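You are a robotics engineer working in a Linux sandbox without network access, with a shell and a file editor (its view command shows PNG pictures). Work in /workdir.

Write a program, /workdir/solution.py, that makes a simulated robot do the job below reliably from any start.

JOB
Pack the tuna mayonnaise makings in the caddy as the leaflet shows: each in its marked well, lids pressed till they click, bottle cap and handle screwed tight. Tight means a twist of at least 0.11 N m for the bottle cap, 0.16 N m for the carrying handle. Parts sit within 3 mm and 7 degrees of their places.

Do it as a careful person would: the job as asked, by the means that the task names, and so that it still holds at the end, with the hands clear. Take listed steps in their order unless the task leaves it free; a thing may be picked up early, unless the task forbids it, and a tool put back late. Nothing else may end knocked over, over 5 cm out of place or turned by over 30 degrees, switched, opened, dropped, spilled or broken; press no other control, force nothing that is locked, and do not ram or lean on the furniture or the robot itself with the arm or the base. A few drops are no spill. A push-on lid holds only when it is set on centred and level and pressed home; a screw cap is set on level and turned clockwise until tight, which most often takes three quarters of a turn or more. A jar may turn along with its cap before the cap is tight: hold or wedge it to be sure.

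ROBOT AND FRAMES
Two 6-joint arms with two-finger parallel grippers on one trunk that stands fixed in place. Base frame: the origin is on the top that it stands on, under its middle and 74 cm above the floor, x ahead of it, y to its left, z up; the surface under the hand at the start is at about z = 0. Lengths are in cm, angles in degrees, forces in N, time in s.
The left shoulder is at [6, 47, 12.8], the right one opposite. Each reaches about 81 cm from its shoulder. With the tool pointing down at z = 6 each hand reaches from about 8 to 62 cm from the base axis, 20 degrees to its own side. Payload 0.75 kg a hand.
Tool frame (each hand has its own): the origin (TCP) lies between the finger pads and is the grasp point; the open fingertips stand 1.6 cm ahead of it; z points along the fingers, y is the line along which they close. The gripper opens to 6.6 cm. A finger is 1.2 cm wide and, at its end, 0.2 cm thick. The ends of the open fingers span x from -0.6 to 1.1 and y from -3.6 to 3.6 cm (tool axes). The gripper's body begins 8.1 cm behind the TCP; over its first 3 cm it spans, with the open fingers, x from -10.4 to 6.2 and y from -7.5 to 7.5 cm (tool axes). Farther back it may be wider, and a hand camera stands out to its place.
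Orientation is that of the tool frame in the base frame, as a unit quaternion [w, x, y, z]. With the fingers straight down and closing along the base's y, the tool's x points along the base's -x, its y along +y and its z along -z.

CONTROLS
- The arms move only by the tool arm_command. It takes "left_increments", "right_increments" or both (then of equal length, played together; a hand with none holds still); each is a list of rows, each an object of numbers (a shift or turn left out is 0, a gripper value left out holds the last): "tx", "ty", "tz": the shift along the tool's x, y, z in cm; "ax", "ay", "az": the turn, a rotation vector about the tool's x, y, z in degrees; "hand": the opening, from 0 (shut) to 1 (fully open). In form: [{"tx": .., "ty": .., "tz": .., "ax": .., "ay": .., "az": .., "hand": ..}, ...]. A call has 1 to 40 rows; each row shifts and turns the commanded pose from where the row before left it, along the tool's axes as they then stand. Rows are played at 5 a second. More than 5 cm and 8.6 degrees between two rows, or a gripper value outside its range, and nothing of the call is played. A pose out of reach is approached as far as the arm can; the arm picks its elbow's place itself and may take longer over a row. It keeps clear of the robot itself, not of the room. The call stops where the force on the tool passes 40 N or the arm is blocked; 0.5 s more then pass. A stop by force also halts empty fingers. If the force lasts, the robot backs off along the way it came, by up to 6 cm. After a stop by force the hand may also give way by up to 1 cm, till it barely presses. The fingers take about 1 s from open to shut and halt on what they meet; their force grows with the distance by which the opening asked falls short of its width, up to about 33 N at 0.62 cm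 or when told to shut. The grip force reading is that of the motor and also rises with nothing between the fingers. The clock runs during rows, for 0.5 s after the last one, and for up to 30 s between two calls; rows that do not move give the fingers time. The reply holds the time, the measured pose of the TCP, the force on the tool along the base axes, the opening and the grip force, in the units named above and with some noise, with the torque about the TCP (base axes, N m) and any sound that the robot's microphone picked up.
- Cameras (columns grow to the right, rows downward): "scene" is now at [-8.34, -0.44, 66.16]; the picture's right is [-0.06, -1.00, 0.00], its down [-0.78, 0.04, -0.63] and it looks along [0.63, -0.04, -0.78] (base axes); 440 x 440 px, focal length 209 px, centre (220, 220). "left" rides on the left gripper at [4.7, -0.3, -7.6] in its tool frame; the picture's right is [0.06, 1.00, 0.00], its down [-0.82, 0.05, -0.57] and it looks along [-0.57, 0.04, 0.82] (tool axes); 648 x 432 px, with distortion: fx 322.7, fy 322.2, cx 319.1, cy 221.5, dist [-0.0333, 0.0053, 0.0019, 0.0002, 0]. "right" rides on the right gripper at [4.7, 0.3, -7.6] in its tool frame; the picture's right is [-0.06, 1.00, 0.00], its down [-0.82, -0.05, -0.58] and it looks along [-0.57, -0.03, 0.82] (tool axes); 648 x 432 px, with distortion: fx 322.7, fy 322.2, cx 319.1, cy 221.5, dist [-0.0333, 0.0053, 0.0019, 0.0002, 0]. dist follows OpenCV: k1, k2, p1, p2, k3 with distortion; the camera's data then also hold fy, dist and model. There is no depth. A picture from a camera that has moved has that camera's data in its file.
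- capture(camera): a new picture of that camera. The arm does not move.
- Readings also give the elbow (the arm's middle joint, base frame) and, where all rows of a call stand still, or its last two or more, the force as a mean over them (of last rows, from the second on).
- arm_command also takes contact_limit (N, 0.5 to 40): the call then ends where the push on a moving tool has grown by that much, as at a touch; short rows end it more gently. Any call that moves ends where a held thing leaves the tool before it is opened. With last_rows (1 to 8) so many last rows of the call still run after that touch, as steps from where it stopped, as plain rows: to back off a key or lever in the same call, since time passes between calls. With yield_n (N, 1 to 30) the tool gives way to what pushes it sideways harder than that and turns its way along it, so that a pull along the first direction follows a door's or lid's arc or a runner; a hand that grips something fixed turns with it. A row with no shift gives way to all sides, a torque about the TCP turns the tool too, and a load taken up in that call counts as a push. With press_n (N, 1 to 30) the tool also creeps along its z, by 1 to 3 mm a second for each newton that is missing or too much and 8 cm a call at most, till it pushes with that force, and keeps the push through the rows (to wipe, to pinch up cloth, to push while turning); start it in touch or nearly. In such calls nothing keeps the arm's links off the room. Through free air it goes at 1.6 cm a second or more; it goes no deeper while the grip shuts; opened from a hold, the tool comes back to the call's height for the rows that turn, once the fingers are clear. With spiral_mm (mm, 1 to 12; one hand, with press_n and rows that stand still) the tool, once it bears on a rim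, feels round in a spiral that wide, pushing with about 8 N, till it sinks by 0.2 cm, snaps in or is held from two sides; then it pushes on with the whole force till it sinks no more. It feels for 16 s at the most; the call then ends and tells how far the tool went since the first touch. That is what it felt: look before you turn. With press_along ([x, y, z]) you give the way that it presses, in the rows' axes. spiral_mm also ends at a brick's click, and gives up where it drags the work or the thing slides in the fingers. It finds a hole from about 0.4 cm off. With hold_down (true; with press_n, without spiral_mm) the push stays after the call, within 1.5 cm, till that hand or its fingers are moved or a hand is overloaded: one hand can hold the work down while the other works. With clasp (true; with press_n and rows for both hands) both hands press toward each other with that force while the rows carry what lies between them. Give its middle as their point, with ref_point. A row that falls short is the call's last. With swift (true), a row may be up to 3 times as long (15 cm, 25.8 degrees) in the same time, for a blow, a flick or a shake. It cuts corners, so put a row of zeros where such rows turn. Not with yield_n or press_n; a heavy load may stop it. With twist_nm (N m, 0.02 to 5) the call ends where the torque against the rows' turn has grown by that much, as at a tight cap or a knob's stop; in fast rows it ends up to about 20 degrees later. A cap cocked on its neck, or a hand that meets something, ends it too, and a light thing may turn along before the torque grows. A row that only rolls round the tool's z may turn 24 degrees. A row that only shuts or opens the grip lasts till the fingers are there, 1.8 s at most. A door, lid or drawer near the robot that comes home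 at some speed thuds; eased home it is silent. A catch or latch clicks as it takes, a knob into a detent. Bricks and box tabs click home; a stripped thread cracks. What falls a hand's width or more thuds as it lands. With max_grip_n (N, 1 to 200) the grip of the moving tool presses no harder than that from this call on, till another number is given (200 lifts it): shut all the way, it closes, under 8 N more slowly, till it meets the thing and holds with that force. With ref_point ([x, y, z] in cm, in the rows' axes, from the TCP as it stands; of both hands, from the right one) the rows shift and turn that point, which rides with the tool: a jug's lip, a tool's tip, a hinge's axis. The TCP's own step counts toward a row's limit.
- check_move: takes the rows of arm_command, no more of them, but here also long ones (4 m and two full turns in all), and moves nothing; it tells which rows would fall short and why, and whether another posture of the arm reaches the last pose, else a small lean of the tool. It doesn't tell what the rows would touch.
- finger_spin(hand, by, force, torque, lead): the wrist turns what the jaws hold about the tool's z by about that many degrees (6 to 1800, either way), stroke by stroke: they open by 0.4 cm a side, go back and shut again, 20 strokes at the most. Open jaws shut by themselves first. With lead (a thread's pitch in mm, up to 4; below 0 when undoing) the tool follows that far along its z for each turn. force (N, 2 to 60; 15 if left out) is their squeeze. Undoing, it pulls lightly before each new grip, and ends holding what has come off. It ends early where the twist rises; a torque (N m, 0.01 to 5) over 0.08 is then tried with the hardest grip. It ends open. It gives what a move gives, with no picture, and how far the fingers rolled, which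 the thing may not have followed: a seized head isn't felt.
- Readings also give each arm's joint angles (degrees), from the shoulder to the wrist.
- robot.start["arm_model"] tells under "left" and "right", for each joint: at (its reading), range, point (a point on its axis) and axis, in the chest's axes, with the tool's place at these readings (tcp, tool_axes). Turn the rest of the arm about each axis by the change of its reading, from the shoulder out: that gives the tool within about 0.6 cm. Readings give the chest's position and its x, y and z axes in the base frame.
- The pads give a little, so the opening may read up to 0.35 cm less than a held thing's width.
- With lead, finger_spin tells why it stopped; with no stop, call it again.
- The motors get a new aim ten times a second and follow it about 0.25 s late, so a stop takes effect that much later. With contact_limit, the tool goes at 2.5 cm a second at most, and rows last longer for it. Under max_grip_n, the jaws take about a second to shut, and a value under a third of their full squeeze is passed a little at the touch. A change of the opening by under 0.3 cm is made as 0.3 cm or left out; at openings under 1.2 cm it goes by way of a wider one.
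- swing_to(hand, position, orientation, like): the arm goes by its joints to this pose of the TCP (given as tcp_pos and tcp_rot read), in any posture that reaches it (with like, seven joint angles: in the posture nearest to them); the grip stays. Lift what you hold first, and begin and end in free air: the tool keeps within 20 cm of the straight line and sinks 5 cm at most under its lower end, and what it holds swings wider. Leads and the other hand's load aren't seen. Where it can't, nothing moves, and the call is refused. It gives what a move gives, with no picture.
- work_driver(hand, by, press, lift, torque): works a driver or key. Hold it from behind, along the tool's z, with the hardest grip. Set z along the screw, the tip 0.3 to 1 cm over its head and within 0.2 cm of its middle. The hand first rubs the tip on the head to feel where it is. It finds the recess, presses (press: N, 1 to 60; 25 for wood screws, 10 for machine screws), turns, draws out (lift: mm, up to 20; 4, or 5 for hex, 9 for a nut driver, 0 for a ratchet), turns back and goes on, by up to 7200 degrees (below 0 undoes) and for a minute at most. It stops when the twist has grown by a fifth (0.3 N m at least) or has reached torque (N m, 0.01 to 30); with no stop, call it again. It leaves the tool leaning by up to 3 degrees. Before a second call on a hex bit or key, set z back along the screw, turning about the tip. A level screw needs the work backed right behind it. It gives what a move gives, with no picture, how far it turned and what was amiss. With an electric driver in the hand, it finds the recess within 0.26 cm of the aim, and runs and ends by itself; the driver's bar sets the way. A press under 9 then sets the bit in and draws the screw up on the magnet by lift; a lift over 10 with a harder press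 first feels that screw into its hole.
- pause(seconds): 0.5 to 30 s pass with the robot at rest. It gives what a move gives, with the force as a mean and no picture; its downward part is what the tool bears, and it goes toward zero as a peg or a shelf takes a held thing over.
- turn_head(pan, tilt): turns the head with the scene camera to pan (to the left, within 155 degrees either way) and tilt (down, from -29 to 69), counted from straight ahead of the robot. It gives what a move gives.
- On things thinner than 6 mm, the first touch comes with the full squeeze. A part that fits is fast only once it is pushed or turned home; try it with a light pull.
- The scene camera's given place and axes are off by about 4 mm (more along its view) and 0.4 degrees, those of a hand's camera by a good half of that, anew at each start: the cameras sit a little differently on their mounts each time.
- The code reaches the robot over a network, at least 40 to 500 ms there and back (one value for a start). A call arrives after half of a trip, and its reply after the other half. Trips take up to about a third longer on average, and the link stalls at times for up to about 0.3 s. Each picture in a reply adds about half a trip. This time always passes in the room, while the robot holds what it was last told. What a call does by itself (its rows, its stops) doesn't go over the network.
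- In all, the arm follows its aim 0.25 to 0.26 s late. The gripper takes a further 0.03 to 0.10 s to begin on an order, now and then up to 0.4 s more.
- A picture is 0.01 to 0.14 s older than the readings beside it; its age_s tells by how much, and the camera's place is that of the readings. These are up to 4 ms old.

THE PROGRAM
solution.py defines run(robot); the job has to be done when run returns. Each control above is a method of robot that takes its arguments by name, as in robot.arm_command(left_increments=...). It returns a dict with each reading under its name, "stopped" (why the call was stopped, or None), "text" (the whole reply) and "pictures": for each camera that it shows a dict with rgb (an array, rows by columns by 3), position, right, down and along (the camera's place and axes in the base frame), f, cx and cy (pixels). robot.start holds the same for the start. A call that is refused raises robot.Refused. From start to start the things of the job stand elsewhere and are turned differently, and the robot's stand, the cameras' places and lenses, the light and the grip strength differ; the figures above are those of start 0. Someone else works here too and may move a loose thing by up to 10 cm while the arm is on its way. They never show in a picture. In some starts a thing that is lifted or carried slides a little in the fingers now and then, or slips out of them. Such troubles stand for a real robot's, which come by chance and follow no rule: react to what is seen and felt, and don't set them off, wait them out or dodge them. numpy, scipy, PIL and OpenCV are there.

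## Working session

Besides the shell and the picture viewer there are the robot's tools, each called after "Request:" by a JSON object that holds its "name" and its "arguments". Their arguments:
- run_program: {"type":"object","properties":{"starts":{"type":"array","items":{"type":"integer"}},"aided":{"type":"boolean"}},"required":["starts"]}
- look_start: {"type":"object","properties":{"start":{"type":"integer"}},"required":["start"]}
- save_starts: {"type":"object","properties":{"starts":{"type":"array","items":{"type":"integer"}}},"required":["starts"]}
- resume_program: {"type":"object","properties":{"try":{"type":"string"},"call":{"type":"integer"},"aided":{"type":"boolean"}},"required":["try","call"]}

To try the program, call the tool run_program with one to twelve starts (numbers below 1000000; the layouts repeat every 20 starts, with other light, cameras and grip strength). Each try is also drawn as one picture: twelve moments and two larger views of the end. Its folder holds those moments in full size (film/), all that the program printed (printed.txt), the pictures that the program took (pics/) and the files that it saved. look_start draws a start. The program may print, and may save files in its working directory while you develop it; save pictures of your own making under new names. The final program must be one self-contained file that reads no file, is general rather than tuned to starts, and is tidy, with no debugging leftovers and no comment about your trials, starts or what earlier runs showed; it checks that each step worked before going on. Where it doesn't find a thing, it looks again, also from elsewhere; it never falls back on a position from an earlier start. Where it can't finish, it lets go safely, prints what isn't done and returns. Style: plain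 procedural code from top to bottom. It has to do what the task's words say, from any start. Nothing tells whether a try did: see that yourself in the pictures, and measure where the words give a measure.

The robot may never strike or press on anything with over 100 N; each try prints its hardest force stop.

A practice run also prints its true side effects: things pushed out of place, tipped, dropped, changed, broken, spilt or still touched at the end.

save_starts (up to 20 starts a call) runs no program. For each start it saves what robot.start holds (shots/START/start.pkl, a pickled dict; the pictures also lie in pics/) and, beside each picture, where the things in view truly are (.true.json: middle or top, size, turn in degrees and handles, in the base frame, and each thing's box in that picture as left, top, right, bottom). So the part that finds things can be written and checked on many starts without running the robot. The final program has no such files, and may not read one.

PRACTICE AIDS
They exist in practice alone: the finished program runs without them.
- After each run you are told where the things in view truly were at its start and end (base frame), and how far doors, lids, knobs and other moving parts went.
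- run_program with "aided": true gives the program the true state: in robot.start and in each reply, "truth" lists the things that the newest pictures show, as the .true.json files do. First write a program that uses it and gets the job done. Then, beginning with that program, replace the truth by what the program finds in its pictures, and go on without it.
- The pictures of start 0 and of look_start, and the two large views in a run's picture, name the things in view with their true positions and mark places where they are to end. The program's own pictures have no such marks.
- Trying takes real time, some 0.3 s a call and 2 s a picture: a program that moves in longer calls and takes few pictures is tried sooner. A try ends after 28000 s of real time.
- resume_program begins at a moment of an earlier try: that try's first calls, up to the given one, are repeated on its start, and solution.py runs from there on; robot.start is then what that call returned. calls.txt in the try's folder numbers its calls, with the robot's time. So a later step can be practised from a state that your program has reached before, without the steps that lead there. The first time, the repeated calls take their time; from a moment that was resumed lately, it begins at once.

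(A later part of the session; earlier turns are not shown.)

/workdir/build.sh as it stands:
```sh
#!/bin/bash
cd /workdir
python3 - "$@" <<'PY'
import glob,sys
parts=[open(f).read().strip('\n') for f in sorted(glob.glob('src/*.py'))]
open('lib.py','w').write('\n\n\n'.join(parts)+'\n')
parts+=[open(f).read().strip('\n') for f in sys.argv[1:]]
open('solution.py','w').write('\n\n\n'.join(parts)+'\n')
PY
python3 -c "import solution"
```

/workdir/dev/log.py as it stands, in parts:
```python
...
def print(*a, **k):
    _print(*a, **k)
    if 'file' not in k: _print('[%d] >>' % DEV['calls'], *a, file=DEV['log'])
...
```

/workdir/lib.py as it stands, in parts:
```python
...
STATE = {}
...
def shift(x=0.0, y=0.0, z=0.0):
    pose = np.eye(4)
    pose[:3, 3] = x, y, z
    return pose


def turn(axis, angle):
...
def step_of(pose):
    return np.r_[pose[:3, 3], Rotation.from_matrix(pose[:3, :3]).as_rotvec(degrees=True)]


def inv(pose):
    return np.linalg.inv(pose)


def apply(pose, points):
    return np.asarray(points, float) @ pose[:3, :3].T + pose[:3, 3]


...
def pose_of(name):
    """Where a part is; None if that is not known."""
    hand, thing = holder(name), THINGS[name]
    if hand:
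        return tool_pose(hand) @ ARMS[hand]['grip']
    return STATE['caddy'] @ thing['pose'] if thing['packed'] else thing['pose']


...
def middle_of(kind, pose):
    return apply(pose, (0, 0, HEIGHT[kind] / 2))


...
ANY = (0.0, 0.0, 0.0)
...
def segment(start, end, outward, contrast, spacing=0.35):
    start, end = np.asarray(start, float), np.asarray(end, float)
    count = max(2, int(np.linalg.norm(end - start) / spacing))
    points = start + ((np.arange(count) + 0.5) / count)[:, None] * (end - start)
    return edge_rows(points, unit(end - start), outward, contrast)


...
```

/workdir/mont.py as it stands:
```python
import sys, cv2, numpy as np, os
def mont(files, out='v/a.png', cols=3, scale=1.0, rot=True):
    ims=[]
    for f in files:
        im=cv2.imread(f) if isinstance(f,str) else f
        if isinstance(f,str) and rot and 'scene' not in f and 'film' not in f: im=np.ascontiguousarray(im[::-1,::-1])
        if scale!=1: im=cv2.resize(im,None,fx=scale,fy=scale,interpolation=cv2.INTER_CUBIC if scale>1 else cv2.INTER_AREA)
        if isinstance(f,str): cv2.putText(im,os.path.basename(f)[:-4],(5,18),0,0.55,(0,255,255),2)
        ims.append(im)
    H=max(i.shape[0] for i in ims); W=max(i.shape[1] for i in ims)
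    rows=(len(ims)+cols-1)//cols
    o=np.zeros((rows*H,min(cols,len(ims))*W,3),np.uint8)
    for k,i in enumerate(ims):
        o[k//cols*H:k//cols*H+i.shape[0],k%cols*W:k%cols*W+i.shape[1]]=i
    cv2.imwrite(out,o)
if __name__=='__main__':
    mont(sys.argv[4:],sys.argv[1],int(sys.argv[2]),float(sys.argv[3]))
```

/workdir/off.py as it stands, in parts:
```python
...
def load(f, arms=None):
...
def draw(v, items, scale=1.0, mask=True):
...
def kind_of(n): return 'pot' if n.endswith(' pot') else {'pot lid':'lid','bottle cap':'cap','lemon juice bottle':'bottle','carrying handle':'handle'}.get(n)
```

```bash
cd /workdir && cat src/75_handle.py src/80_fitting.py src/90_run.py
```

```text
# ---------------------------------------------------------------- picking up and setting down

def grasp_pose(hand, name, grip, place, without=()):
    pose = best_pose(hand, name, grip, place, without)[0]
    if pose is None:
        raise Setback(f'the {hand} hand has no room at the {name}')
    STATE['last chosen'] = [pose]
    return pose


def check_grip(hand):
    """Measures how the part sits in the fingers and returns the picture."""
    arm = ARMS[hand]
    name, view = arm['held'], photograph(hand)
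    if opening(hand) < width_of(name, arm['grip']) - 0.7:
        raise Setback(f'the {name} has left the fingers')
    pose, pinch = pose_of(name), view['tool'] @ shift(*PINCH)
    slid = [pinch @ turn('y', lean) @ inv(pinch) @ shift(z=-slide) @ pose
            for slide in (0.0, 0.6, 1.2, 1.8) for lean in (-14, 0, 14)]
    result = confirm(name, [view], pose, slid, (0.3, 0.3, 0.3, 0.4, 2.5, 0.5), pinch)
    arm['grip'] = inv(view['tool']) @ result['pose']
    return view


def check_ends(hand):
    """Measures the grip, and of a part that has fallen also which of its ends is which."""
    name, view = ARMS[hand]['held'], check_grip(hand)
    kind = THINGS[name]['kind']
    if kind in HOLLOWS and THINGS[name]['fallen'] and is_reversed(view, name):
        ARMS[hand]['grip'] = ARMS[hand]['grip'] @ upturned(kind)


def close_on(hand, name, grasp):
    """Brings the open fingers round the part, shuts them on it and tells how they hold it."""
    grip = inv(grasp) @ pose_of(name)
    near = grasp @ shift(z=-2.0)
    approach(hand, grasp)
    set_opening(hand, open_width(name, grip))
    move(hand, near, 1.0)
    settle(hand, near, 0.2)
    if not ARMS[other(hand)]['held']:
        before = pose_of(name)
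        look_at(photograph(hand), name)
        change = middle_of(THINGS[name]['kind'], pose_of(name)) - middle_of(THINGS[name]['kind'], before)
        if np.linalg.norm(change) > 0.6:
            raise Setback(f'the {name} has shifted')
        grasp = shift(*change) @ grasp
    move(hand, grasp, 0.5)
    settle(hand, grasp, 0.12, tries=3)
    squeeze(hand, SQUEEZE[THINGS[name]['kind']])
    if abs(opening(hand) - width_of(name, grip)) > 0.6:
        raise Setback(f'the fingers did not shut on the {name} as they should')
    grip = inv(tool_pose(hand)) @ pose_of(name)
    return shift(y=-apply(grip, [0, 0, apply(inv(grip), PINCH)[2]])[1]) @ grip


def pick(hand, name, grip):
    """Takes a close look at the part, grasps it and lifts it."""
    park(other(hand))
    set_opening(hand, FULL_OPENING)
    travel(hand, raised(hand, grasp_pose(hand, name, grip, pose_of(name)) @ shift(z=-6), 1))
    look_at(photograph(hand), name)
    grasp = grasp_pose(hand, name, grip, pose_of(name))
    ARMS[hand].update(grip=close_on(hand, name, grasp), held=name)
    THINGS[name]['fallen'] |= tilt(pose_of(name)) > 45
    move(hand, raised(hand, grasp, 3), 0.8)
    check_ends(hand)


def draw_back(hand):
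    move(hand, within_reach(hand, tool_pose(hand) @ shift(z=-6)), 1.0)


def let_go(hand):
    """Opens the fingers and draws them back."""
    arm = ARMS[hand]
    name = arm['held']
    set_pose(name, pose_of(name))
    arm['held'] = None
    set_opening(hand, open_width(name, arm['grip']))
    draw_back(hand)


def put_down(hand, place):
    """Sets the held part down on open ground and looks where it has come to rest."""
    name, grip = ARMS[hand]['held'], ARMS[hand]['grip']
    tool = grasp_pose(hand, name, grip, place)
    travel(hand, raised(hand, tool, 2.5))
    place = tool @ grip
    check_grip(hand)
    tool = place @ inv(ARMS[hand]['grip'])
    move(hand, shift(z=-0.1) @ tool, 0.4)
    let_go(hand)
    look_at(photograph(hand), name)


def resting_ways(kind, stance):
    """Poses in which a part can rest that way up."""
    if stance == 'lying':
        return [lying_pose(kind, (0, 0, 0), direction) for direction in range(-150, 0, 30) if kind in LYING]
    return [upturned(kind)] if stance == 'upturned' else [np.eye(4)] + [turn('z', 45)] * (kind == 'bottle')


def stage_places(name, ways):
    """The free places in front of the board where the part, turned like one of these poses, meets the table."""
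    kind, world = THINGS[name]['kind'], solids((name, 'table', *SIDE))
    ways = [shift(*-middle_of(kind, way)[:2], -apply(way, skin(kind))[:, 2].min() + 0.05) @ way for way in ways]
    places = [shift(*apply(STATE['table'], (*spot, 0))) @ way for spot in STAGE for way in ways]
    return [place for place in places if room(apply(place, skin(kind)), world) > 1.0]


def end_hand_over():
    """Parts the hands and turns the left one down again."""
    level = tool_pose('left')
    if not ARMS['left']['held']:
        move('left', level @ shift(z=-5), 1.0)
    park('right')
    swing('left', in_plane('left', apply(level, (0, 0, -8)) * (1, 1, 0) + (0, 0, 13), 0))
    park('left')


def hand_over(name):
    """The left hand turns its load upright in front of the board and the right takes it from above."""
    left, world = ARMS['left'], solids((name, 'table', 'board', *SIDE))
    spots = [apply(STATE['table'], (*spot, 0)) for spot in STAGE[:3]]
    spot = max(spots, key=lambda place: min(room(place + (0, 0, 3), world), 7.0))
    lean = min(heading((-left['grip'][2, 2], -left['grip'][0, 2])) % 360, 110)
    level = in_plane('left', spot, lean) @ shift(*-PINCH)
    load = np.vstack([hand_points(opening('left')), apply(left['grip'], skin(THINGS[name]['kind']))])
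    level = shift(z=3.0 - apply(level, load)[:, 2].min()) @ level
    travel('left', in_plane('left', spot + (0, 0, 13), 0))
    swing('left', level)
    settle('left', level, 0.3)
    grip = grips_of(name, [0])[0][0]
    set_opening('right', FULL_OPENING)
    approach('right', grasp_pose('right', name, grip, pose_of(name)))
    view, pinch = photograph('right'), tool_pose('left') @ shift(*PINCH)
    slid = [pinch @ shift(x=slide) @ turn('y', angle) @ inv(pinch) @ pose_of(name)
            for slide in (0.0, -0.8, 0.8) for angle in range(-30, 31, 10)]
    result = confirm(name, [view], pose_of(name), slid, (0.6, 0.6, 0.6, 2.0, 3.0, 2.0), pinch)
    if result['share'] < 0.4:
        raise Setback(f'the right hand does not see the {name} in the left one')
    left['grip'] = inv(tool_pose('left')) @ result['pose']
    grip = close_on('right', name, grasp_pose('right', name, grip, pose_of(name)))
    set_opening('left', FULL_OPENING)
    left['held'] = None
    ARMS['right'].update(held=name, grip=grip)
    end_hand_over()
    check_ends('right')


def set_aside(hand):
    """Puts the held part down in front of the board, as it is held if it cannot be made to rest."""
    name, grip = ARMS[hand]['held'], ARMS[hand]['grip']
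    for ways in (resting_ways(THINGS[name]['kind'], stances(pointing_down(0) @ grip)[0]), [pointing_down(0) @ grip]):
        for place in stage_places(name, ways):
            if best_pose(hand, name, grip, place)[0] is not None:
                return put_down(hand, place)
    raise Setback(f'there is no free place for the {name}')


def fits_grip(hand, goal):
    """Whether the hand can set its load at the goal as it holds it; a thread needs a straight hand."""
    name, grip = ARMS[hand]['held'], ARMS[hand]['grip']
    return (name not in THREADS or tilt(grip) > 174) and best_pose(hand, name, grip, *goal)[0] is not None


def carrying_plan(name, goal, pose):
    """How to take a part from this pose toward its goal; what is not upright goes by way of the left hand."""
    choices = []
    for stance in stances(pose):
        if stance == 'upright':
            choices.append(plan(name, pose, grips_of(name, (0,) if name in THREADS else LEANS[stance]), [(goal, 0.0)]))
        else:
            choices.append(plan(name, pose, passing_grips(name, LEANS[stance]), hands=['left']))
    return max(choices, key=comfort)


def staging_plan(name, goal):
    """How to move a part to a place from where a hand can carry it to its goal."""
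    choices = []
    for stance in stances(pose_of(name)):
        places = stage_places(name, resting_ways(THINGS[name]['kind'], stance))
        goals = [((place, ()), max(8.0 - comfort(carrying_plan(name, goal, place)), 0.0)) for place in places]
        grips = grips_of(name, LEANS[stance] + STAGING_LEANS[stance])
        choices.append(plan(name, pose_of(name), grips, [(place, cost) for place, cost in goals if cost < 3.0]))
    return max(choices, key=comfort)


def fetch(name, goal):
    """Gets the part into a hand that can set it at the goal, and tells which hand that is."""
    for _ in range(4):
        hand = holder(name)
        if hand == 'left' and not fits_grip(hand, goal) and passing_room(name, ARMS[hand]['grip']) > -0.3:
            hand_over(name)
            hand = holder(name)
        if hand and fits_grip(hand, goal):
            return hand
        if hand:
            set_aside(hand)
        if pose_of(name) is None:
            search(name)
        direct = carrying_plan(name, goal, pose_of(name))
        staged = staging_plan(name, goal) if comfort(direct) < 5.5 else None
        choice = staged if comfort(staged) > comfort(direct) + 1 else direct
        if not choice:
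            lose(name, fallen=False)
            raise Setback(f'no hand can get at the {name}')
        pick(choice['hand'], name, choice['grip'])
        if choice is staged:
            put_down(choice['hand'], choice['goal'][0])
    raise Setback(f'the {name} could not be taken in a useful grip')
# ---------------------------------------------------------------- fitting the parts
# A seat is the pose, in the caddy's frame, in which a part is to end.

def bring(hand, goal, mouth):
    """Carries the held part over its seat, whose mouth lies that far above it, and tells that seat."""
    arm = ARMS[hand]
    tool = grasp_pose(hand, arm['held'], arm['grip'], *goal)
    seat = inv(STATE['caddy']) @ tool @ arm['grip']
    park(other(hand))
    travel(hand, raised(hand, tool, mouth + 4.5))
    view = check_grip(hand)
    resight_caddy(view)
    if 'bottle' in goal[1]:
        before = THINGS['bottle']['pose']
        set_pose('bottle', fit_part('bottle', [view], pose_of('bottle'), (0.2, 0.2, 0, 0, 0, 2))['pose'], packed=True)
        seat = shift(*(THINGS['bottle']['pose'] - before)[:3, 3]) @ seat
    return seat


def offset_from(hand, seat):
    """How far the held part is from its seat, along the base's axes."""
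    return (pose_of(ARMS[hand]['held']) - STATE['caddy'] @ seat)[:3, 3]


def seating_pose(hand, seat, height):
    """The tool's pose when the held part is this high over its seat."""
    return shift(z=height) @ STATE['caddy'] @ seat @ inv(ARMS[hand]['grip'])


def lower(hand, seat, height):
    """Lowers the held part in short steps that undo its drift; tells if it gets below this height over its seat."""
    for _ in range(int((offset_from(hand, seat)[2] - height + 1.1) / 0.3)):
        miss = offset_from(hand, seat)
        if miss[2] > height:
            move(hand, shift(-miss[0], -miss[1], -0.3) @ tool_pose(hand))
    return offset_from(hand, seat)[2] < height


def insert(hand, seat, mouth, tries):
    """Feeds the held part through the mouth, lifting it again where it lands on the rim; tells if it is in."""
    arm = ARMS[hand]
    for attempt in range(tries):
        aim = shift(*(0.1 * (attempt > 1) * turn('z', 135 * attempt)[:2, 0])) @ seat
        move(hand, seating_pose(hand, aim, mouth + 0.9), 1.0)
        check_grip(hand)
        if not fits_grip(hand, (STATE['caddy'] @ seat, (*THINGS, 'stud'))):
            raise Setback(f'the {arm["held"]} has turned in the fingers')
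        settle(hand, seating_pose(hand, aim, mouth + 0.8), 0.15, arm['grip'][:3, 3])
        if lower(hand, aim, mouth - 0.45):
            return True
    return False


def inspect(hand, name, seat):
    """Looks at a part that was put on its seat; tells how far beside and above that it is, and how tilted."""
    views = [photograph(hand)]
    resight_caddy(views[0])
    place = STATE['caddy'] @ seat
    about = shift(*middle_of(THINGS[name]['kind'], place))
    rivals = [about @ turn('z', way) @ shift(0.5, 0, 0.6) @ turn('y', 20) @ turn('z', -way) @ inv(about) @ place
              for way in range(0, 360, 45)] + [shift(z=0.6) @ place, pose_of(name)]
    spread = (0.35, 0.35, 0.15, 2.0, 2.0, 5.0 * (name == 'bottle'))
    result = confirm(name, views, place, rivals, spread, about)
    if result['agree'] < 26 or result['share'] < 0.5:
        result = confirm(name, views + look_round(about[:3, 3]), place, rivals, spread, about)
    if result['share'] < 0.35:
        lose(name)
        raise Setback(f'the {name} is not where it was put')
    set_pose(name, result['pose'], THINGS[name]['packed'])
    miss = inv(place) @ result['pose']
    return np.hypot(miss[0, 3], miss[1, 3]), miss[2, 3], tilt(miss)


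def pack_in_well(name):
    """Stands a pot or the bottle in its well."""
    well = shift(*WELLS.get(name, BOTTLE_WELL), -WELL_DEPTH)
    hand = fetch(name, (STATE['caddy'] @ well, ()))
    seat = bring(hand, (STATE['caddy'] @ well, ()), WELL_DEPTH)
    if insert(hand, seat, WELL_DEPTH, 2):
        move(hand, seating_pose(hand, seat, 0.2), 0.3)
    press(hand, 3)
    if offset_from(hand, seat)[2] > 0.5:
        press(hand, 5, spiral_mm=4)
    if offset_from(hand, seat)[2] > 0.5:
        raise Setback(f'the {name} does not enter its well')
    let_go(hand)
    beside, above, lean = inspect(hand, name, seat)
    if beside > 0.5 or above > 0.4 or lean > 7:
        raise Setback(f'the {name} does not stand in its well')
    found = inv(well) @ inv(STATE['caddy']) @ pose_of(name)
    offset = np.clip(middle_of(THINGS[name]['kind'], found)[:2], -0.15, 0.15)
    set_pose(name, STATE['caddy'] @ well @ shift(*offset) @ turn('z', heading(found[:2, 0])), packed=True)


def choose_lid(goal):
    """The loose lid that is easiest to bring to this goal."""
    loose = [name for name, thing in THINGS.items() if thing['kind'] == 'lid' and not thing['packed']]
    known = [name for name in loose if pose_of(name) is not None]
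    held = [name for name in known if holder(name)]
    if held or len(known) < len(loose):
        return (held + [name for name in loose if name not in known])[0]
    return max(known, key=lambda name: comfort(carrying_plan(name, goal, pose_of(name))))


def press_lid(hand, name, tool, heard_before):
    """Presses on the lid's middle with shut fingers, harder each time, and tells if it has clicked."""
    def clicked():
        return any('snap' in sound or 'click' in sound for sound in STATE['sounds'][heard_before:])

    top = shift(*(apply(pose_of(name), (0, 0, HEIGHT['lid'] + 0.6)) - apply(tool, (PAD_X, 0, TIP_Z)))) @ tool
    set_opening(hand, 0)
    approach(hand, top)
    move(hand, top, 1.0)
    settle(hand, top, 0.15)
    for force in (10, 16, 22, 27, 30):
        press(hand, force, 10)
        if clicked():
            break
    move(hand, raised(hand, top, 5), 1.0)
    return clicked()


def close_pot(pot):
    """Sets a lid on the pot and presses it home."""
    name = choose_lid((pose_of(pot) @ shift(z=LID_SEAT), (pot,)))
    hand = fetch(name, (pose_of(pot) @ shift(z=LID_SEAT), (pot,)))
    seat = bring(hand, (pose_of(pot) @ shift(z=LID_SEAT), (pot,)), 0.7)
    heard_before = len(STATE['sounds'])
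    insert(hand, seat, 0.7, 2)
    press(hand, 5)
    if offset_from(hand, seat)[2] > 0.4:
        raise Setback(f'the {name} does not slip over the {pot} pot')
    tool = tool_pose(hand)
    let_go(hand)
    beside, above, lean = inspect(hand, name, seat)
    if beside > 0.5 or lean > 8:
        raise Setback(f'the {name} does not lie true on the {pot} pot')
    if not press_lid(hand, name, tool, heard_before):
        raise Setback(f'the {name} did not click on the {pot} pot')
    set_pose(name, pose_of(name), packed=True)


def set_on_thread(name, goal):
    """Sets the cap or the handle on its thread and tells which hand has it."""
    hand = fetch(name, goal)
    seat = bring(hand, goal, 0.75)
    if not insert(hand, seat, 0.75, 4):
        raise Setback(f'the {name} does not go on its thread')
    press(hand, 5)
    set_pose(name, STATE['caddy'] @ seat, packed=True)
    ARMS[hand]['held'] = None
    return hand


def return_to(name):
    """Puts open fingers round a part that sits on its thread and tells which hand that is."""
    choice = plan(name, pose_of(name), grips_of(name, (0,)))
    if not choice:
        raise Setback(f'no hand can get at the {name}')
    hand = choice['hand']
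    grasp = grasp_pose(hand, name, choice['grip'], pose_of(name))
    park(other(hand))
    set_opening(hand, FULL_OPENING)
    travel(hand, raised(hand, grasp, 3))
    move(hand, grasp, 0.5)
    settle(hand, grasp)
    return hand


def screw_tight(hand, name):
    """Turns the part clockwise in strokes and tells if it has come to hold against the twist."""
    pitch, twist = THREADS[name][2:]
    grip = grips_of(name, (0,))[0][0]
    axis = shift(*pose_of(name)[:2, 3], tool_pose(hand)[2, 3]) @ pointing_down(0)
    turned, resisted = 0.0, False
    while turned < 2400:
        squeeze(hand, 200)
        if opening(hand) < width_of(name, grip) - 0.7:
            return False
        if resisted:
            angle, stopped = roll(hand, 30, 2, pitch, twist_nm=twist)
            turned += angle
            if stopped and angle < 12:
                return True
        angle, resisted = roll(hand, 150 - SIDE[hand] * read_joints(hand)[5], 8, pitch, twist_nm=twist)
        turned += max(angle, 10.0)
        set_opening(hand, open_width(name, grip))
        roll(hand, -150 - SIDE[hand] * read_joints(hand)[5], 22)
        spin = heading((inv(axis) @ tool_pose(hand))[:2, 0])
        settle(hand, axis @ shift(z=min(pitch * turned / 360, 0.6)) @ turn('z', spin), 0.1, (0, 0, 1))
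    return False


def screw_on(name, base):
    """Sets the cap on the bottle, or the handle on the stud, and screws it tight."""
    foot = THINGS[base]['pose'] if base in THINGS else shift(*STUD)
    loose, tight = THREADS[name][:2]
    hand = return_to(name) if THINGS[name]['packed'] else set_on_thread(name, (STATE['caddy'] @ foot @ shift(z=loose), (base,)))
    holds = screw_tight(hand, name)
    set_opening(hand, FULL_OPENING)
    draw_back(hand)
    beside, above, lean = inspect(hand, name, foot @ shift(z=tight))
    if beside > 0.6 or lean > 7 or (above > 0.3 and not holds):
        set_pose(name, pose_of(name))
        raise Setback(f'the {name} has not taken on the {base}')
    if not holds:
        raise Setback(f'the {name} is not tight')
# ---------------------------------------------------------------- the job

def begin(robot):
    STATE.clear()
    STATE.update({'robot': robot, 'reading': robot.start, 'sounds': [], 'caddy in doubt': False,
                  'last chosen': [], 'shunned': []})
    for hand in SIDE:
        shoulder = np.add(robot.start['chest position'], robot.start['arm_model'][hand]['point'][1])
        ARMS[hand] = {'shoulder': shoulder, 'offsets': np.zeros(6), 'mount': np.zeros(6),
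                      'lead': np.zeros(6), 'held': None}
    kinds = {**{name: 'pot' for name in WELLS}, 'bottle': 'bottle', 'cap': 'cap',
             **{f'lid {number}': 'lid' for number in range(1, 6)}, 'handle': 'handle'}
    for name, kind in kinds.items():
        THINGS[name] = {'kind': kind, 'pose': None, 'packed': False, 'fallen': False, 'last seen': None}


def get_ready():
    """Finds the caddy, calibrates both hands on it and finds the parts."""
    for hand in SIDE:
        move(hand, parking_pose(hand))
    locate_caddy()
    calibrate()
    survey()
    for name in THINGS:
        if pose_of(name) is None:
            try:
                search(name)
            except Setback as setback:
                print(f'Setback: {setback}.')


def regroup():
    """After a setback: shuns the pose that led to it, notes what has left the fingers and lifts the hands clear."""
    STATE.update({'shunned': STATE['shunned'] + STATE['last chosen'], 'last chosen': []})
    call('pause', seconds=1.0)
    for hand, arm in ARMS.items():
        name, now = arm['held'], tool_pose(hand)
        if name and abs(opening(hand) - width_of(name, arm['grip'])) > 0.7:
            lose(name)
            arm['held'] = None
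        if now[2, 3] < 20 and not arm['held']:
            set_opening(hand, min(opening(hand) + 1.5, FULL_OPENING))
        if now[2, 3] < 20 and tilt(now) > 120:
            move(hand, raised(hand, now, 5), 1.0)
    if tilt(tool_pose('left')) <= 120:
        end_hand_over()
    if STATE['caddy in doubt']:
        refind_caddy()


def persist(step, *arguments):
    """Tries a step until it works, now and then with a new grip, ten times at the most; tells if it did."""
    STATE.update({'shunned': [], 'last chosen': []})
    for attempt in range(10):
        try:
            if attempt:
                regroup()
            if attempt % 3 == 2 and 'caddy' in STATE:
                clear_away()
            step(*arguments)
            return True
        except Setback as setback:
            print(f'Setback: {setback}.')
    return False


def clear_away():
    """Sets down whatever is still held and takes the hands out of the way."""
    for hand in SIDE:
        if ARMS[hand]['held']:
            set_aside(hand)
        park(hand)


def run(robot):
    begin(robot)
    steps = [('finding the caddy and the parts', get_ready)]
    steps += [(f'the {name} pot in its well', pack_in_well, name) for name in WELLS]
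    steps += [(f'the lid on the {name} pot', close_pot, name) for name in ('olive', 'cucumber', 'tomato', 'mayonnaise', 'tuna')]
    steps += [('the bottle in its well', pack_in_well, 'bottle'), ('the cap on the bottle', screw_on, 'cap', 'bottle'),
              ('the handle on its stud', screw_on, 'handle', 'stud')]
    while steps and persist(*steps[0][1:]):
        steps.pop(0)
    if 'caddy' in STATE:
        persist(clear_away)
    print('Not done: ' + ', '.join(step[0] for step in steps) + '.' if steps else 'The caddy is packed.')
```

```bash
cd /workdir && cat dev/log.py; cat off.py; cat d2.py; ls runs/039_start133; tail -40 runs/039_start133/log.txt; cat runs/039_start133/printed.txt | tail -20
```

```text
import pickle, os, time, sys
np.set_printoptions(precision=2, suppress=True, linewidth=200)
DEV = {'calls': 0, 'truth': None, 'log': open('log.txt', 'w', buffering=1)}
def log(*a): print('[%d]' % DEV['calls'], *a, file=DEV['log'])
_print = print
def print(*a, **k):
    _print(*a, **k)
    if 'file' not in k: _print('[%d] >>' % DEV['calls'], *a, file=DEV['log'])
_photograph, _call = photograph, call
def call(control, **arguments):
    reply = _call(control, **arguments)
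    DEV['calls'] += control != 'check_move'
    if control == 'capture': DEV['raw'] = reply['pictures'][arguments['camera']]; DEV['truth'] = reply.get('truth')
    if reply.get('stopped') and 'twist_nm' not in arguments: log('STOP', control, reply['stopped'])
    for l in reply['text'].split('\n'):
        if l.startswith('heard'): log(l)
    return reply
def photograph(camera):
    view = _photograph(camera)
    os.makedirs('views', exist_ok=True)
    raw = dict(DEV['raw']); raw['rgb'] = cv2.imencode('.png', raw['rgb'])[1]
    pickle.dump(dict(raw=raw, camera=camera, reading={k: v for k, v in STATE['reading'].items() if k not in ('pictures', 'truth')},
                     truth=DEV['truth'], arms=ARMS, things=THINGS, tag=DEV.get('tag'),
                     state={k: v for k, v in STATE.items() if k not in ('robot', 'reading')}), open('views/%04d.pkl' % DEV['calls'], 'wb'))
    return view
def kind_of(n): return 'pot' if n.endswith(' pot') else {'pot lid':'lid','bottle cap':'cap','lemon juice bottle':'bottle','carrying handle':'handle'}.get(n)
def true_frame():
    if 'true_caddy' not in STATE:
        c = [t for t in DEV['truth'] if t['name'] == 'wooden caddy']
        if not c: return np.eye(4)
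        STATE['true_caddy'] = shift(31.75, round(c[0]['centre'][1]), 4.2)
    return STATE['table'] @ shift(z=CADDY_TOP) @ inv(STATE['true_caddy'])
def tell(name, truth=None):
    truth = truth or DEV['truth']; P = pose_of(name)
    if P is None: return name + ' unknown'
    k = THINGS[name]['kind']; mine = middle_of(k, P); best = None
    for t in truth or ():
        if kind_of(t['name']) == k and (k != 'pot' or name in t['name']):
            c = apply(true_frame(), t['centre']); d = np.linalg.norm(c - mine)
            if best is None or d < best[0]: best = (d, c, t)
    if best is None: return '%s mine %s tilt %.1f' % (name, mine, tilt(P))
    return '%s true %s t%d | err %s tilt %.1f' % (name, best[2]['centre'], best[2]['tilt'], mine - best[1], tilt(P))
def _q():
    r = STATE.get('last'); return '%d/%.2f/%.2f' % (r['agree'], r['share'], r.get('rating', 0)) if r else '-'
def _wrap(fn, after, before=None):
    orig = globals()[fn]
    def w(*a, **k):
        if before: before(*a, **k)
        r = orig(*a, **k)
        if after: after(r, *a, **k)
        return r
    globals()[fn] = w
def _tag(t): DEV['tag'] = t
def _step(step, *a):
    _tag(step.__name__); log('==', step.__name__, *a, 'cpu %.0f t %.0f' % (time.process_time(), STATE['reading']['time_s']))
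    pickle.dump(dict(arms=ARMS, things=THINGS, state={k: v for k, v in STATE.items() if k not in ('robot', 'reading')}), open('state_%d.pkl' % DEV['calls'], 'wb'))
_wrap('persist', None, _step)
_wrap('calibrate', lambda r: log('cal', ARMS['left']['offsets'], ARMS['right']['offsets'], step_of(STATE['caddy'])), lambda: _tag('cal'))
_wrap('survey', lambda r: [log('survey', tell(n, STATE['robot'].start.get('truth'))) for n in THINGS], lambda: _tag('survey'))
_wrap('identify', lambda r, name, views: log('identify', name, len(views), '%.2f' % rating(r), r and middle_of(THINGS[name]['kind'], r['pose'])))
_wrap('locate', lambda r, name, views, near: log('locate', name, len(views), r is not None and '%.2f' % consensus(name, r, views), r is not None and (middle_of(THINGS[name]['kind'], r), round(tilt(r)))))
_wrap('search', lambda r, name: log('found', tell(name)), lambda name: log('search', name))
_wrap('lose', None, lambda name, **k: log('LOSE', _q(), tell(name)))
_wrap('look_at', lambda r, view, name: log('look', _q(), tell(name)))
_wrap('check_grip', lambda r, hand: log('grip', _q(), tell(ARMS[hand]['held'])))
_wrap('confirm', lambda r, name, views, pose, rivals, *a: len(rivals) > 20 and log('passing', _q(), 'tilt %.0f' % tilt(r['pose'])))
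_wrap('is_reversed', lambda r, view, name: log('reversed', r))
_wrap('squeeze', lambda r, hand, f: f < 100 and log('squeeze', opening(hand), STATE['reading'][hand + '_force'], STATE['reading'][hand + '_grip_force']))
_wrap('pick', None, lambda hand, name, grip: log('pick', hand, name, 'lean %.0f' % (180 - tilt(grip))))
_wrap('close_on', lambda r, hand, name, grasp: log('closed', opening(hand), 'q', read_joints(hand)))
_wrap('resight_caddy', lambda r, view: log('caddy', _q(), step_of(inv(STATE['table'] @ shift(z=CADDY_TOP)) @ STATE['caddy'])))
_wrap('lower', lambda r, hand, seat, h: log('lower %.2f' % h, r, offset_from(hand, seat)))
_wrap('press', lambda r, hand, f, *a, **k: log('press', f, k or '', STATE['reading'][hand + '_force'], apply(inv(STATE['caddy']), tool_pose(hand)[:3, 3])))
_wrap('roll', lambda r, hand, angle, step, *a, **k: k and log('roll %.0f' % r[0], r[1], STATE['reading'][hand + '_moment'], apply(inv(STATE['caddy']), tool_pose(hand)[:3, 3])))
_wrap('inspect', lambda r, hand, name, seat: log('inspect', _q(), tell(name), 'beside %.2f above %.2f lean %.1f' % r))
for _f in ('put_down', 'hand_over', 'set_aside', 'refind_caddy', 'regroup', 'return_to', 'end_hand_over'): _wrap(_f, None, lambda *a, _f=_f: log('--', _f, *a[:1]))
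"""offline helpers: load saved views"""
import pickle, glob, cv2, numpy as np, lib
from lib import *
from mont import mont
np.set_printoptions(precision=2, suppress=True, linewidth=200)
def load(f, arms=None):
    d = pickle.load(open(f, 'rb'))
    raw = dict(d['raw']); raw['rgb'] = cv2.imdecode(raw['rgb'], 1)
    STATE.update(d['state']); STATE['reading'] = d['reading']
    ARMS.update(arms or d['arms']); THINGS.clear(); THINGS.update(d['things'])
    STATE.setdefault('sounds', []); STATE.setdefault('shunned', [])
    if 'table' not in d['state'] and 'caddy' in STATE: STATE['table'] = STATE['caddy'] @ shift(z=-CADDY_TOP)
    for t in THINGS.values(): t.setdefault('packed', False); t.setdefault('fallen', False)
    v = make_view(raw, d['camera'] if d['camera'] in SIDE else None)
    v.update(truth=d['truth'], tag=d['tag'], rgb=raw['rgb'], file=f)
    return v
def files(run): return sorted(glob.glob(f'runs/{run}/views/*.pkl'))
def draw(v, items, scale=1.0, mask=True):
    im = np.ascontiguousarray(v['rgb'][:, :, ::-1])
    if mask:
        cs, _ = cv2.findContours((v['free'] < 0.5).astype(np.uint8), cv2.RETR_LIST, cv2.CHAIN_APPROX_NONE); cv2.drawContours(im, cs, -1, (90, 60, 0), 1)
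    im = cv2.resize(im, None, fx=scale, fy=scale, interpolation=cv2.INTER_CUBIC)
    for pose, outline, *col in items:
        if not len(outline): continue
        for p in project(v, apply(pose, outline[:, :3])):
            cv2.circle(im, tuple(np.round(((p + 0.5) * scale - 0.5) * 8).astype(int)), 6, col[0] if col else (0, 255, 255), -1, cv2.LINE_AA, 3)
    im = np.ascontiguousarray(im[::-1, ::-1]) if v['hand'] else im
    cv2.putText(im, v['file'].split('/')[1][-7:] + ' ' + v['file'][-8:-4] + ' ' + str(v['hand']) + ' ' + str(v['tag']), (5, 16), 0, 0.5, (0, 255, 255), 1)
    return im
def kind_of(n): return 'pot' if n.endswith(' pot') else {'pot lid':'lid','bottle cap':'cap','lemon juice bottle':'bottle','carrying handle':'handle'}.get(n)
from off import *
import pickle,sys,time
# planner feasibility on true layouts
import json
d=pickle.load(open('runs/021_start7/state_70.pkl','rb'))
v=load('runs/021_start7/views/0068.pkl') if 0 else load(files('021_start7')[28])
for h in SIDE: ARMS[h].update(offsets=np.zeros(6),held=None)
import lib
def tp(hand): return parking_pose(hand)
lib.tool_pose=tp
for s in map(int,sys.argv[1:]):
    T={}
    for f in glob.glob(f'shots/{s}/pics/*.true.json'):
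        J=json.load(open(f)); J=J if isinstance(J,list) else J['things']
        for t in J: T[(t['name'],round(t['centre'][0]),round(t['centre'][1]))]=t
    cy=[t for t in T.values() if t['name']=='wooden caddy'][0]['centre'][1]
    STATE['caddy']=shift(31.75,cy,4.2); STATE['table']=shift(31.75,cy,0)
    for n in THINGS: THINGS[n].update(pose=None,packed=False)
    k=0
    for t in T.values():
        kind=kind_of(t['name'])
        if not kind: continue
        if kind=='lid': k+=1; name=f'lid {k}'
        elif kind=='pot': name=t['name'].split()[1]
        else: name=kind
        c=np.array(t['centre'])
        if t['tilt']>45: P=lying_pose(kind,(c[0],c[1],c[2]-LYING[kind][0]),t['yaw']+(t.get('flip',0)))
        else: P=shift(*c)@turn('y',t['tilt'])@turn('z',t['yaw'])@shift(z=-HEIGHT[kind]/2)
        THINGS[name]['pose']=P
    out=[]
    def show(name,goal):
        if pose_of(name) is None: out.append(name[:4]+':?'); return
        c=carrying_plan(name,goal,pose_of(name))
        if c: out.append('%s:%s%.0f/%.1f'%(name[:3]+name[4:5]*(name[:3]=='lid'),c['hand'][0],180-tilt(c['grip']),c['ease']))
        else:
            c=staging_plan(name,goal)
            out.append('%s:RE-%s'%(name[:4],'%s%.0f/%.1f'%(c['hand'][0],180-tilt(c['grip']),c['ease']) if c else 'NONE'))
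    for n,w in WELLS.items():
        g=STATE['caddy']@shift(*w,-WELL_DEPTH); show(n,(g,())); set_pose(n,g,True)
    for pot in ('olive', 'cucumber', 'tomato', 'mayonnaise', 'tuna'):
        g=(pose_of(pot)@shift(z=LID_SEAT),(pot,)); n=choose_lid(g); show(n,g); set_pose(n,g[0],True)
    g=STATE['caddy']@shift(*BOTTLE_WELL,-WELL_DEPTH); show('bottle',(g,())); set_pose('bottle',g,True)
    show('cap',(g@shift(z=7.8),('bottle',))); set_pose('cap',g@shift(z=7.2),True)
    show('handle',(STATE['caddy']@shift(*STUD,0.7),('stud',)))
    print(s,' '.join(out),flush=True)
calls.txt
film
film.png
log.txt
pics
printed.txt
solution.py
state_0.pkl
state_121.pkl
state_149.pkl
state_174.pkl
state_203.pkl
state_232.pkl
state_266.pkl
state_296.pkl
state_330.pkl
state_395.pkl
state_489.pkl
state_537.pkl
state_62.pkl
state_639.pkl
state_92.pkl
views
[578] search handle
[588] identify handle 4 0.82 [51.91 -6.25  1.24]
[588] locate handle 4 0.89 (array([51.58, -6.04,  1.75]), 84)
[588] found handle true [52.5, -5.9, 1.6] t84 | err [-0.14  0.24  0.15] tilt 84.1
[588] pick right handle lean 90
[592] look 92/0.84/0.84 handle true [52.5, -5.9, 1.6] t84 | err [-0.1   0.07  0.12] tilt 83.8
[592] >> Setback: the right hand has no room at the handle.
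[592] -- regroup
[596] LOSE 92/0.84/0.84 handle true [52.5, -5.9, 1.6] t84 | err [-0.1   0.07  0.12] tilt 83.8
[596] >> Setback: no hand can get at the handle.
[596] -- regroup
[597] search handle
[606] identify handle 4 0.81 [51.93 -6.24  1.25]
[606] locate handle 4 0.87 (array([51.64, -6.13,  1.62]), 84)
[606] found handle true [52.5, -5.9, 1.6] t84 | err [-0.08  0.15  0.02] tilt 84.2
[606] LOSE 92/0.84/0.84 handle true [52.5, -5.9, 1.6] t84 | err [-0.08  0.15  0.02] tilt 84.2
[606] >> Setback: no hand can get at the handle.
[606] -- regroup
[607] search handle
[617] identify handle 4 0.80 [51.93 -6.23  1.23]
[617] locate handle 4 0.90 (array([51.6 , -5.96,  1.74]), 84)
[617] found handle true [52.5, -5.9, 1.6] t84 | err [-0.12  0.32  0.14] tilt 84.3
[617] LOSE 92/0.84/0.84 handle true [52.5, -5.9, 1.6] t84 | err [-0.12  0.32  0.14] tilt 84.3
[617] >> Setback: no hand can get at the handle.
[617] -- regroup
[619] search handle
[628] identify handle 4 0.85 [51.91 -6.21  1.26]
[628] locate handle 4 0.88 (array([51.59, -5.94,  1.73]), 84)
[628] found handle true [52.5, -5.9, 1.6] t84 | err [-0.12  0.34  0.13] tilt 84.2
[628] LOSE 92/0.84/0.84 handle true [52.5, -5.9, 1.6] t84 | err [-0.12  0.34  0.13] tilt 84.2
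[628] >> Setback: no hand can get at the handle.
[628] -- regroup
[629] search handle
[639] identify handle 4 0.84 [51.88 -6.19  1.26]
[639] locate handle 4 0.87 (array([51.63, -6.06,  1.63]), 84)
[639] found handle true [52.5, -5.9, 1.6] t84 | err [-0.08  0.21  0.03] tilt 83.8
[639] LOSE 92/0.84/0.84 handle true [52.5, -5.9, 1.6] t84 | err [-0.08  0.21  0.03] tilt 83.8
[639] >> Setback: no hand can get at the handle.
[639] == clear_away cpu 147 t 1329
[640] >> Not done: the handle on its stud.
Setback: test drop.
Setback: test drop.
Setback: the handle is not where it was.
Setback: no hand can get at the handle.
Setback: no hand can get at the handle.
Setback: no hand can get at the handle.
Setback: the right hand has no room at the handle.
Setback: no hand can get at the handle.
Setback: no hand can get at the handle.
Setback: no hand can get at the handle.
Setback: no hand can get at the handle.
Setback: no hand can get at the handle.
Not done: the handle on its stud.
```

```bash
cd /workdir && ./build.sh dev/log.py; cat sh.py; python3 sh.py 039_start133 2 1.0 553 592 && grep -n "handle" runs/039_start133/log.txt | head -30
```

```text
"""sh.py run cols scale calls...: montage of saved views"""
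from off import *
import sys
ims=[draw(load(f'runs/{sys.argv[1]}/views/{int(n):04d}.pkl'),[],mask=False) for n in sys.argv[4:]]
mont(ims,'v/a.png',int(sys.argv[2]),float(sys.argv[3]))
15:[62] identify handle 12 0.60 [47.01 -7.15  2.39]
28:[62] survey handle true [47.8, -6.8, 2.5] t86 | err [ 0.06 -0.14 -0.17] tilt 85.9
264:[537] == screw_on handle stud cpu 76 t 993
265:[537] pick right handle lean 90
266:[541] LOSE 6/0.07/0.07 handle true [52.5, -5.9, 1.6] t84 | err [-4.65 -0.98  0.73] tilt 85.9
267:[541] >> Setback: the handle is not where it was.
269:[544] search handle
270:[553] identify handle 4 0.85 [51.81 -6.18  1.43]
271:[553] locate handle 4 0.86 (array([51.65, -6.24,  1.55]), 85)
272:[553] found handle true [52.5, -5.9, 1.6] t84 | err [-0.06  0.04 -0.05] tilt 85.0
273:[553] LOSE 6/0.07/0.07 handle true [52.5, -5.9, 1.6] t84 | err [-0.06  0.04 -0.05] tilt 85.0
274:[553] >> Setback: no hand can get at the handle.
276:[557] search handle
277:[566] identify handle 4 0.82 [51.89 -6.25  1.27]
278:[566] locate handle 4 0.89 (array([51.62, -6.01,  1.71]), 84)
279:[566] found handle true [52.5, -5.9, 1.6] t84 | err [-0.1   0.27  0.11] tilt 84.3
280:[566] LOSE 6/0.07/0.07 handle true [52.5, -5.9, 1.6] t84 | err [-0.1   0.27  0.11] tilt 84.3
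281:[566] >> Setback: no hand can get at the handle.
283:[567] search handle
284:[577] identify handle 4 0.85 [51.96 -6.2   1.23]
285:[577] locate handle 4 0.91 (array([51.6 , -5.99,  1.7 ]), 84)
286:[577] found handle true [52.5, -5.9, 1.6] t84 | err [-0.12  0.29  0.1 ] tilt 84.2
287:[577] LOSE 6/0.07/0.07 handle true [52.5, -5.9, 1.6] t84 | err [-0.12  0.29  0.1 ] tilt 84.2
288:[577] >> Setback: no hand can get at the handle.
290:[578] search handle
291:[588] identify handle 4 0.82 [51.91 -6.25  1.24]
292:[588] locate handle 4 0.89 (array([51.58, -6.04,  1.75]), 84)
293:[588] found handle true [52.5, -5.9, 1.6] t84 | err [-0.14  0.24  0.15] tilt 84.1
294:[588] pick right handle lean 90
295:[592] look 92/0.84/0.84 handle true [52.5, -5.9, 1.6] t84 | err [-0.1   0.07  0.12] tilt 83.8
```

View /workdir/v/a.png

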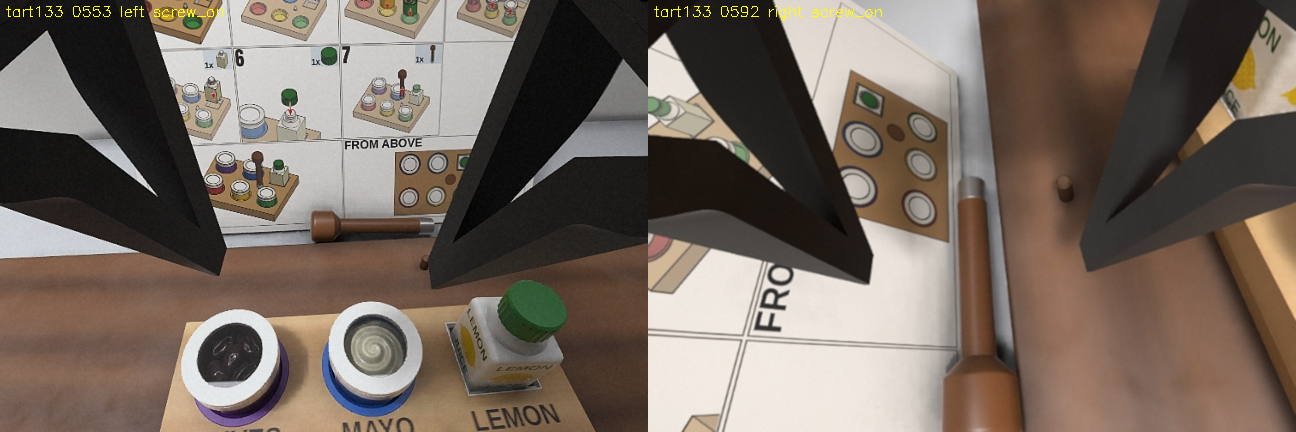

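```bash
cd /workdir && cat > d12.py <<'E'
from off import *
v=load('runs/039_start133/views/0592.pkl')
for t in v['truth']:
    if not kind_of(t['name']) or 'handle' in t['name']: print(t)
T=STATE['table']
print(step_of(inv(T)@pose_of('handle')), apply(inv(T),middle_of('handle',pose_of('handle'))))
ims=[]
for n in (592,553,588):
    v=load('runs/039_start133/views/%04d.pkl'%n)
    items=[]
    for foot,col in ((21.0,(0,0,255)),(21.5,(0,255,0)),(22.0,(255,0,0))):
        items.append((T,segment((foot,-21,0),(foot,21,0),(1,0,0),ANY,0.5),col))
    items.append((T,segment((19.25,-21,1.2),(19.25,21,1.2),(1,0,0),ANY,0.5),(0,255,255)))
    items.append((T@shift(21.5)@turn('y',35),segment((0,-21.5,0),(0,-21.5,33),(1,0,0),ANY,0.5),(0,255,0)))
    items.append((T@shift(21.5)@turn('y',35),segment((0,21.5,0),(0,21.5,33),(1,0,0),ANY,0.5),(0,255,0)))
    ims.append(draw(v,items,1.5,mask=False))
mont(ims,'v/a.png',2,1.0)
E
OMP_NUM_THREADS=1 python3 d12.py
```

```text
{'name': 'carrying handle', 'centre': [52.5, -5.9, 1.6], 'size': [3.2, 3.2, 13.0], 'yaw': 176.0, 'tilt': 84, 'foot_top_z': [-1.3, 4.5]}
{'name': 'caddy leaflet', 'centre': [63.0, -3.0, 13.3], 'size': [42.0, 19.3, 26.5], 'yaw': -90.0, 'tilt': 0, 'foot_top_z': [0.0, 26.5]}
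{'name': 'makings board', 'centre': [36.0, -3.0, 1.4], 'size': [80.0, 30.0, 2.8], 'yaw': -90.0, 'tilt': 0, 'foot_top_z': [0.0, 2.8]}
{'name': 'wooden caddy', 'centre': [31.8, -2.9, 3.4], 'size': [26.0, 19.5, 4.4], 'yaw': -90.0, 'tilt': 0, 'foot_top_z': [1.2, 5.6]}
[ 20.83  -9.13   1.09 -66.27  64.16  73.55] [20.61 -2.66  1.75]
```

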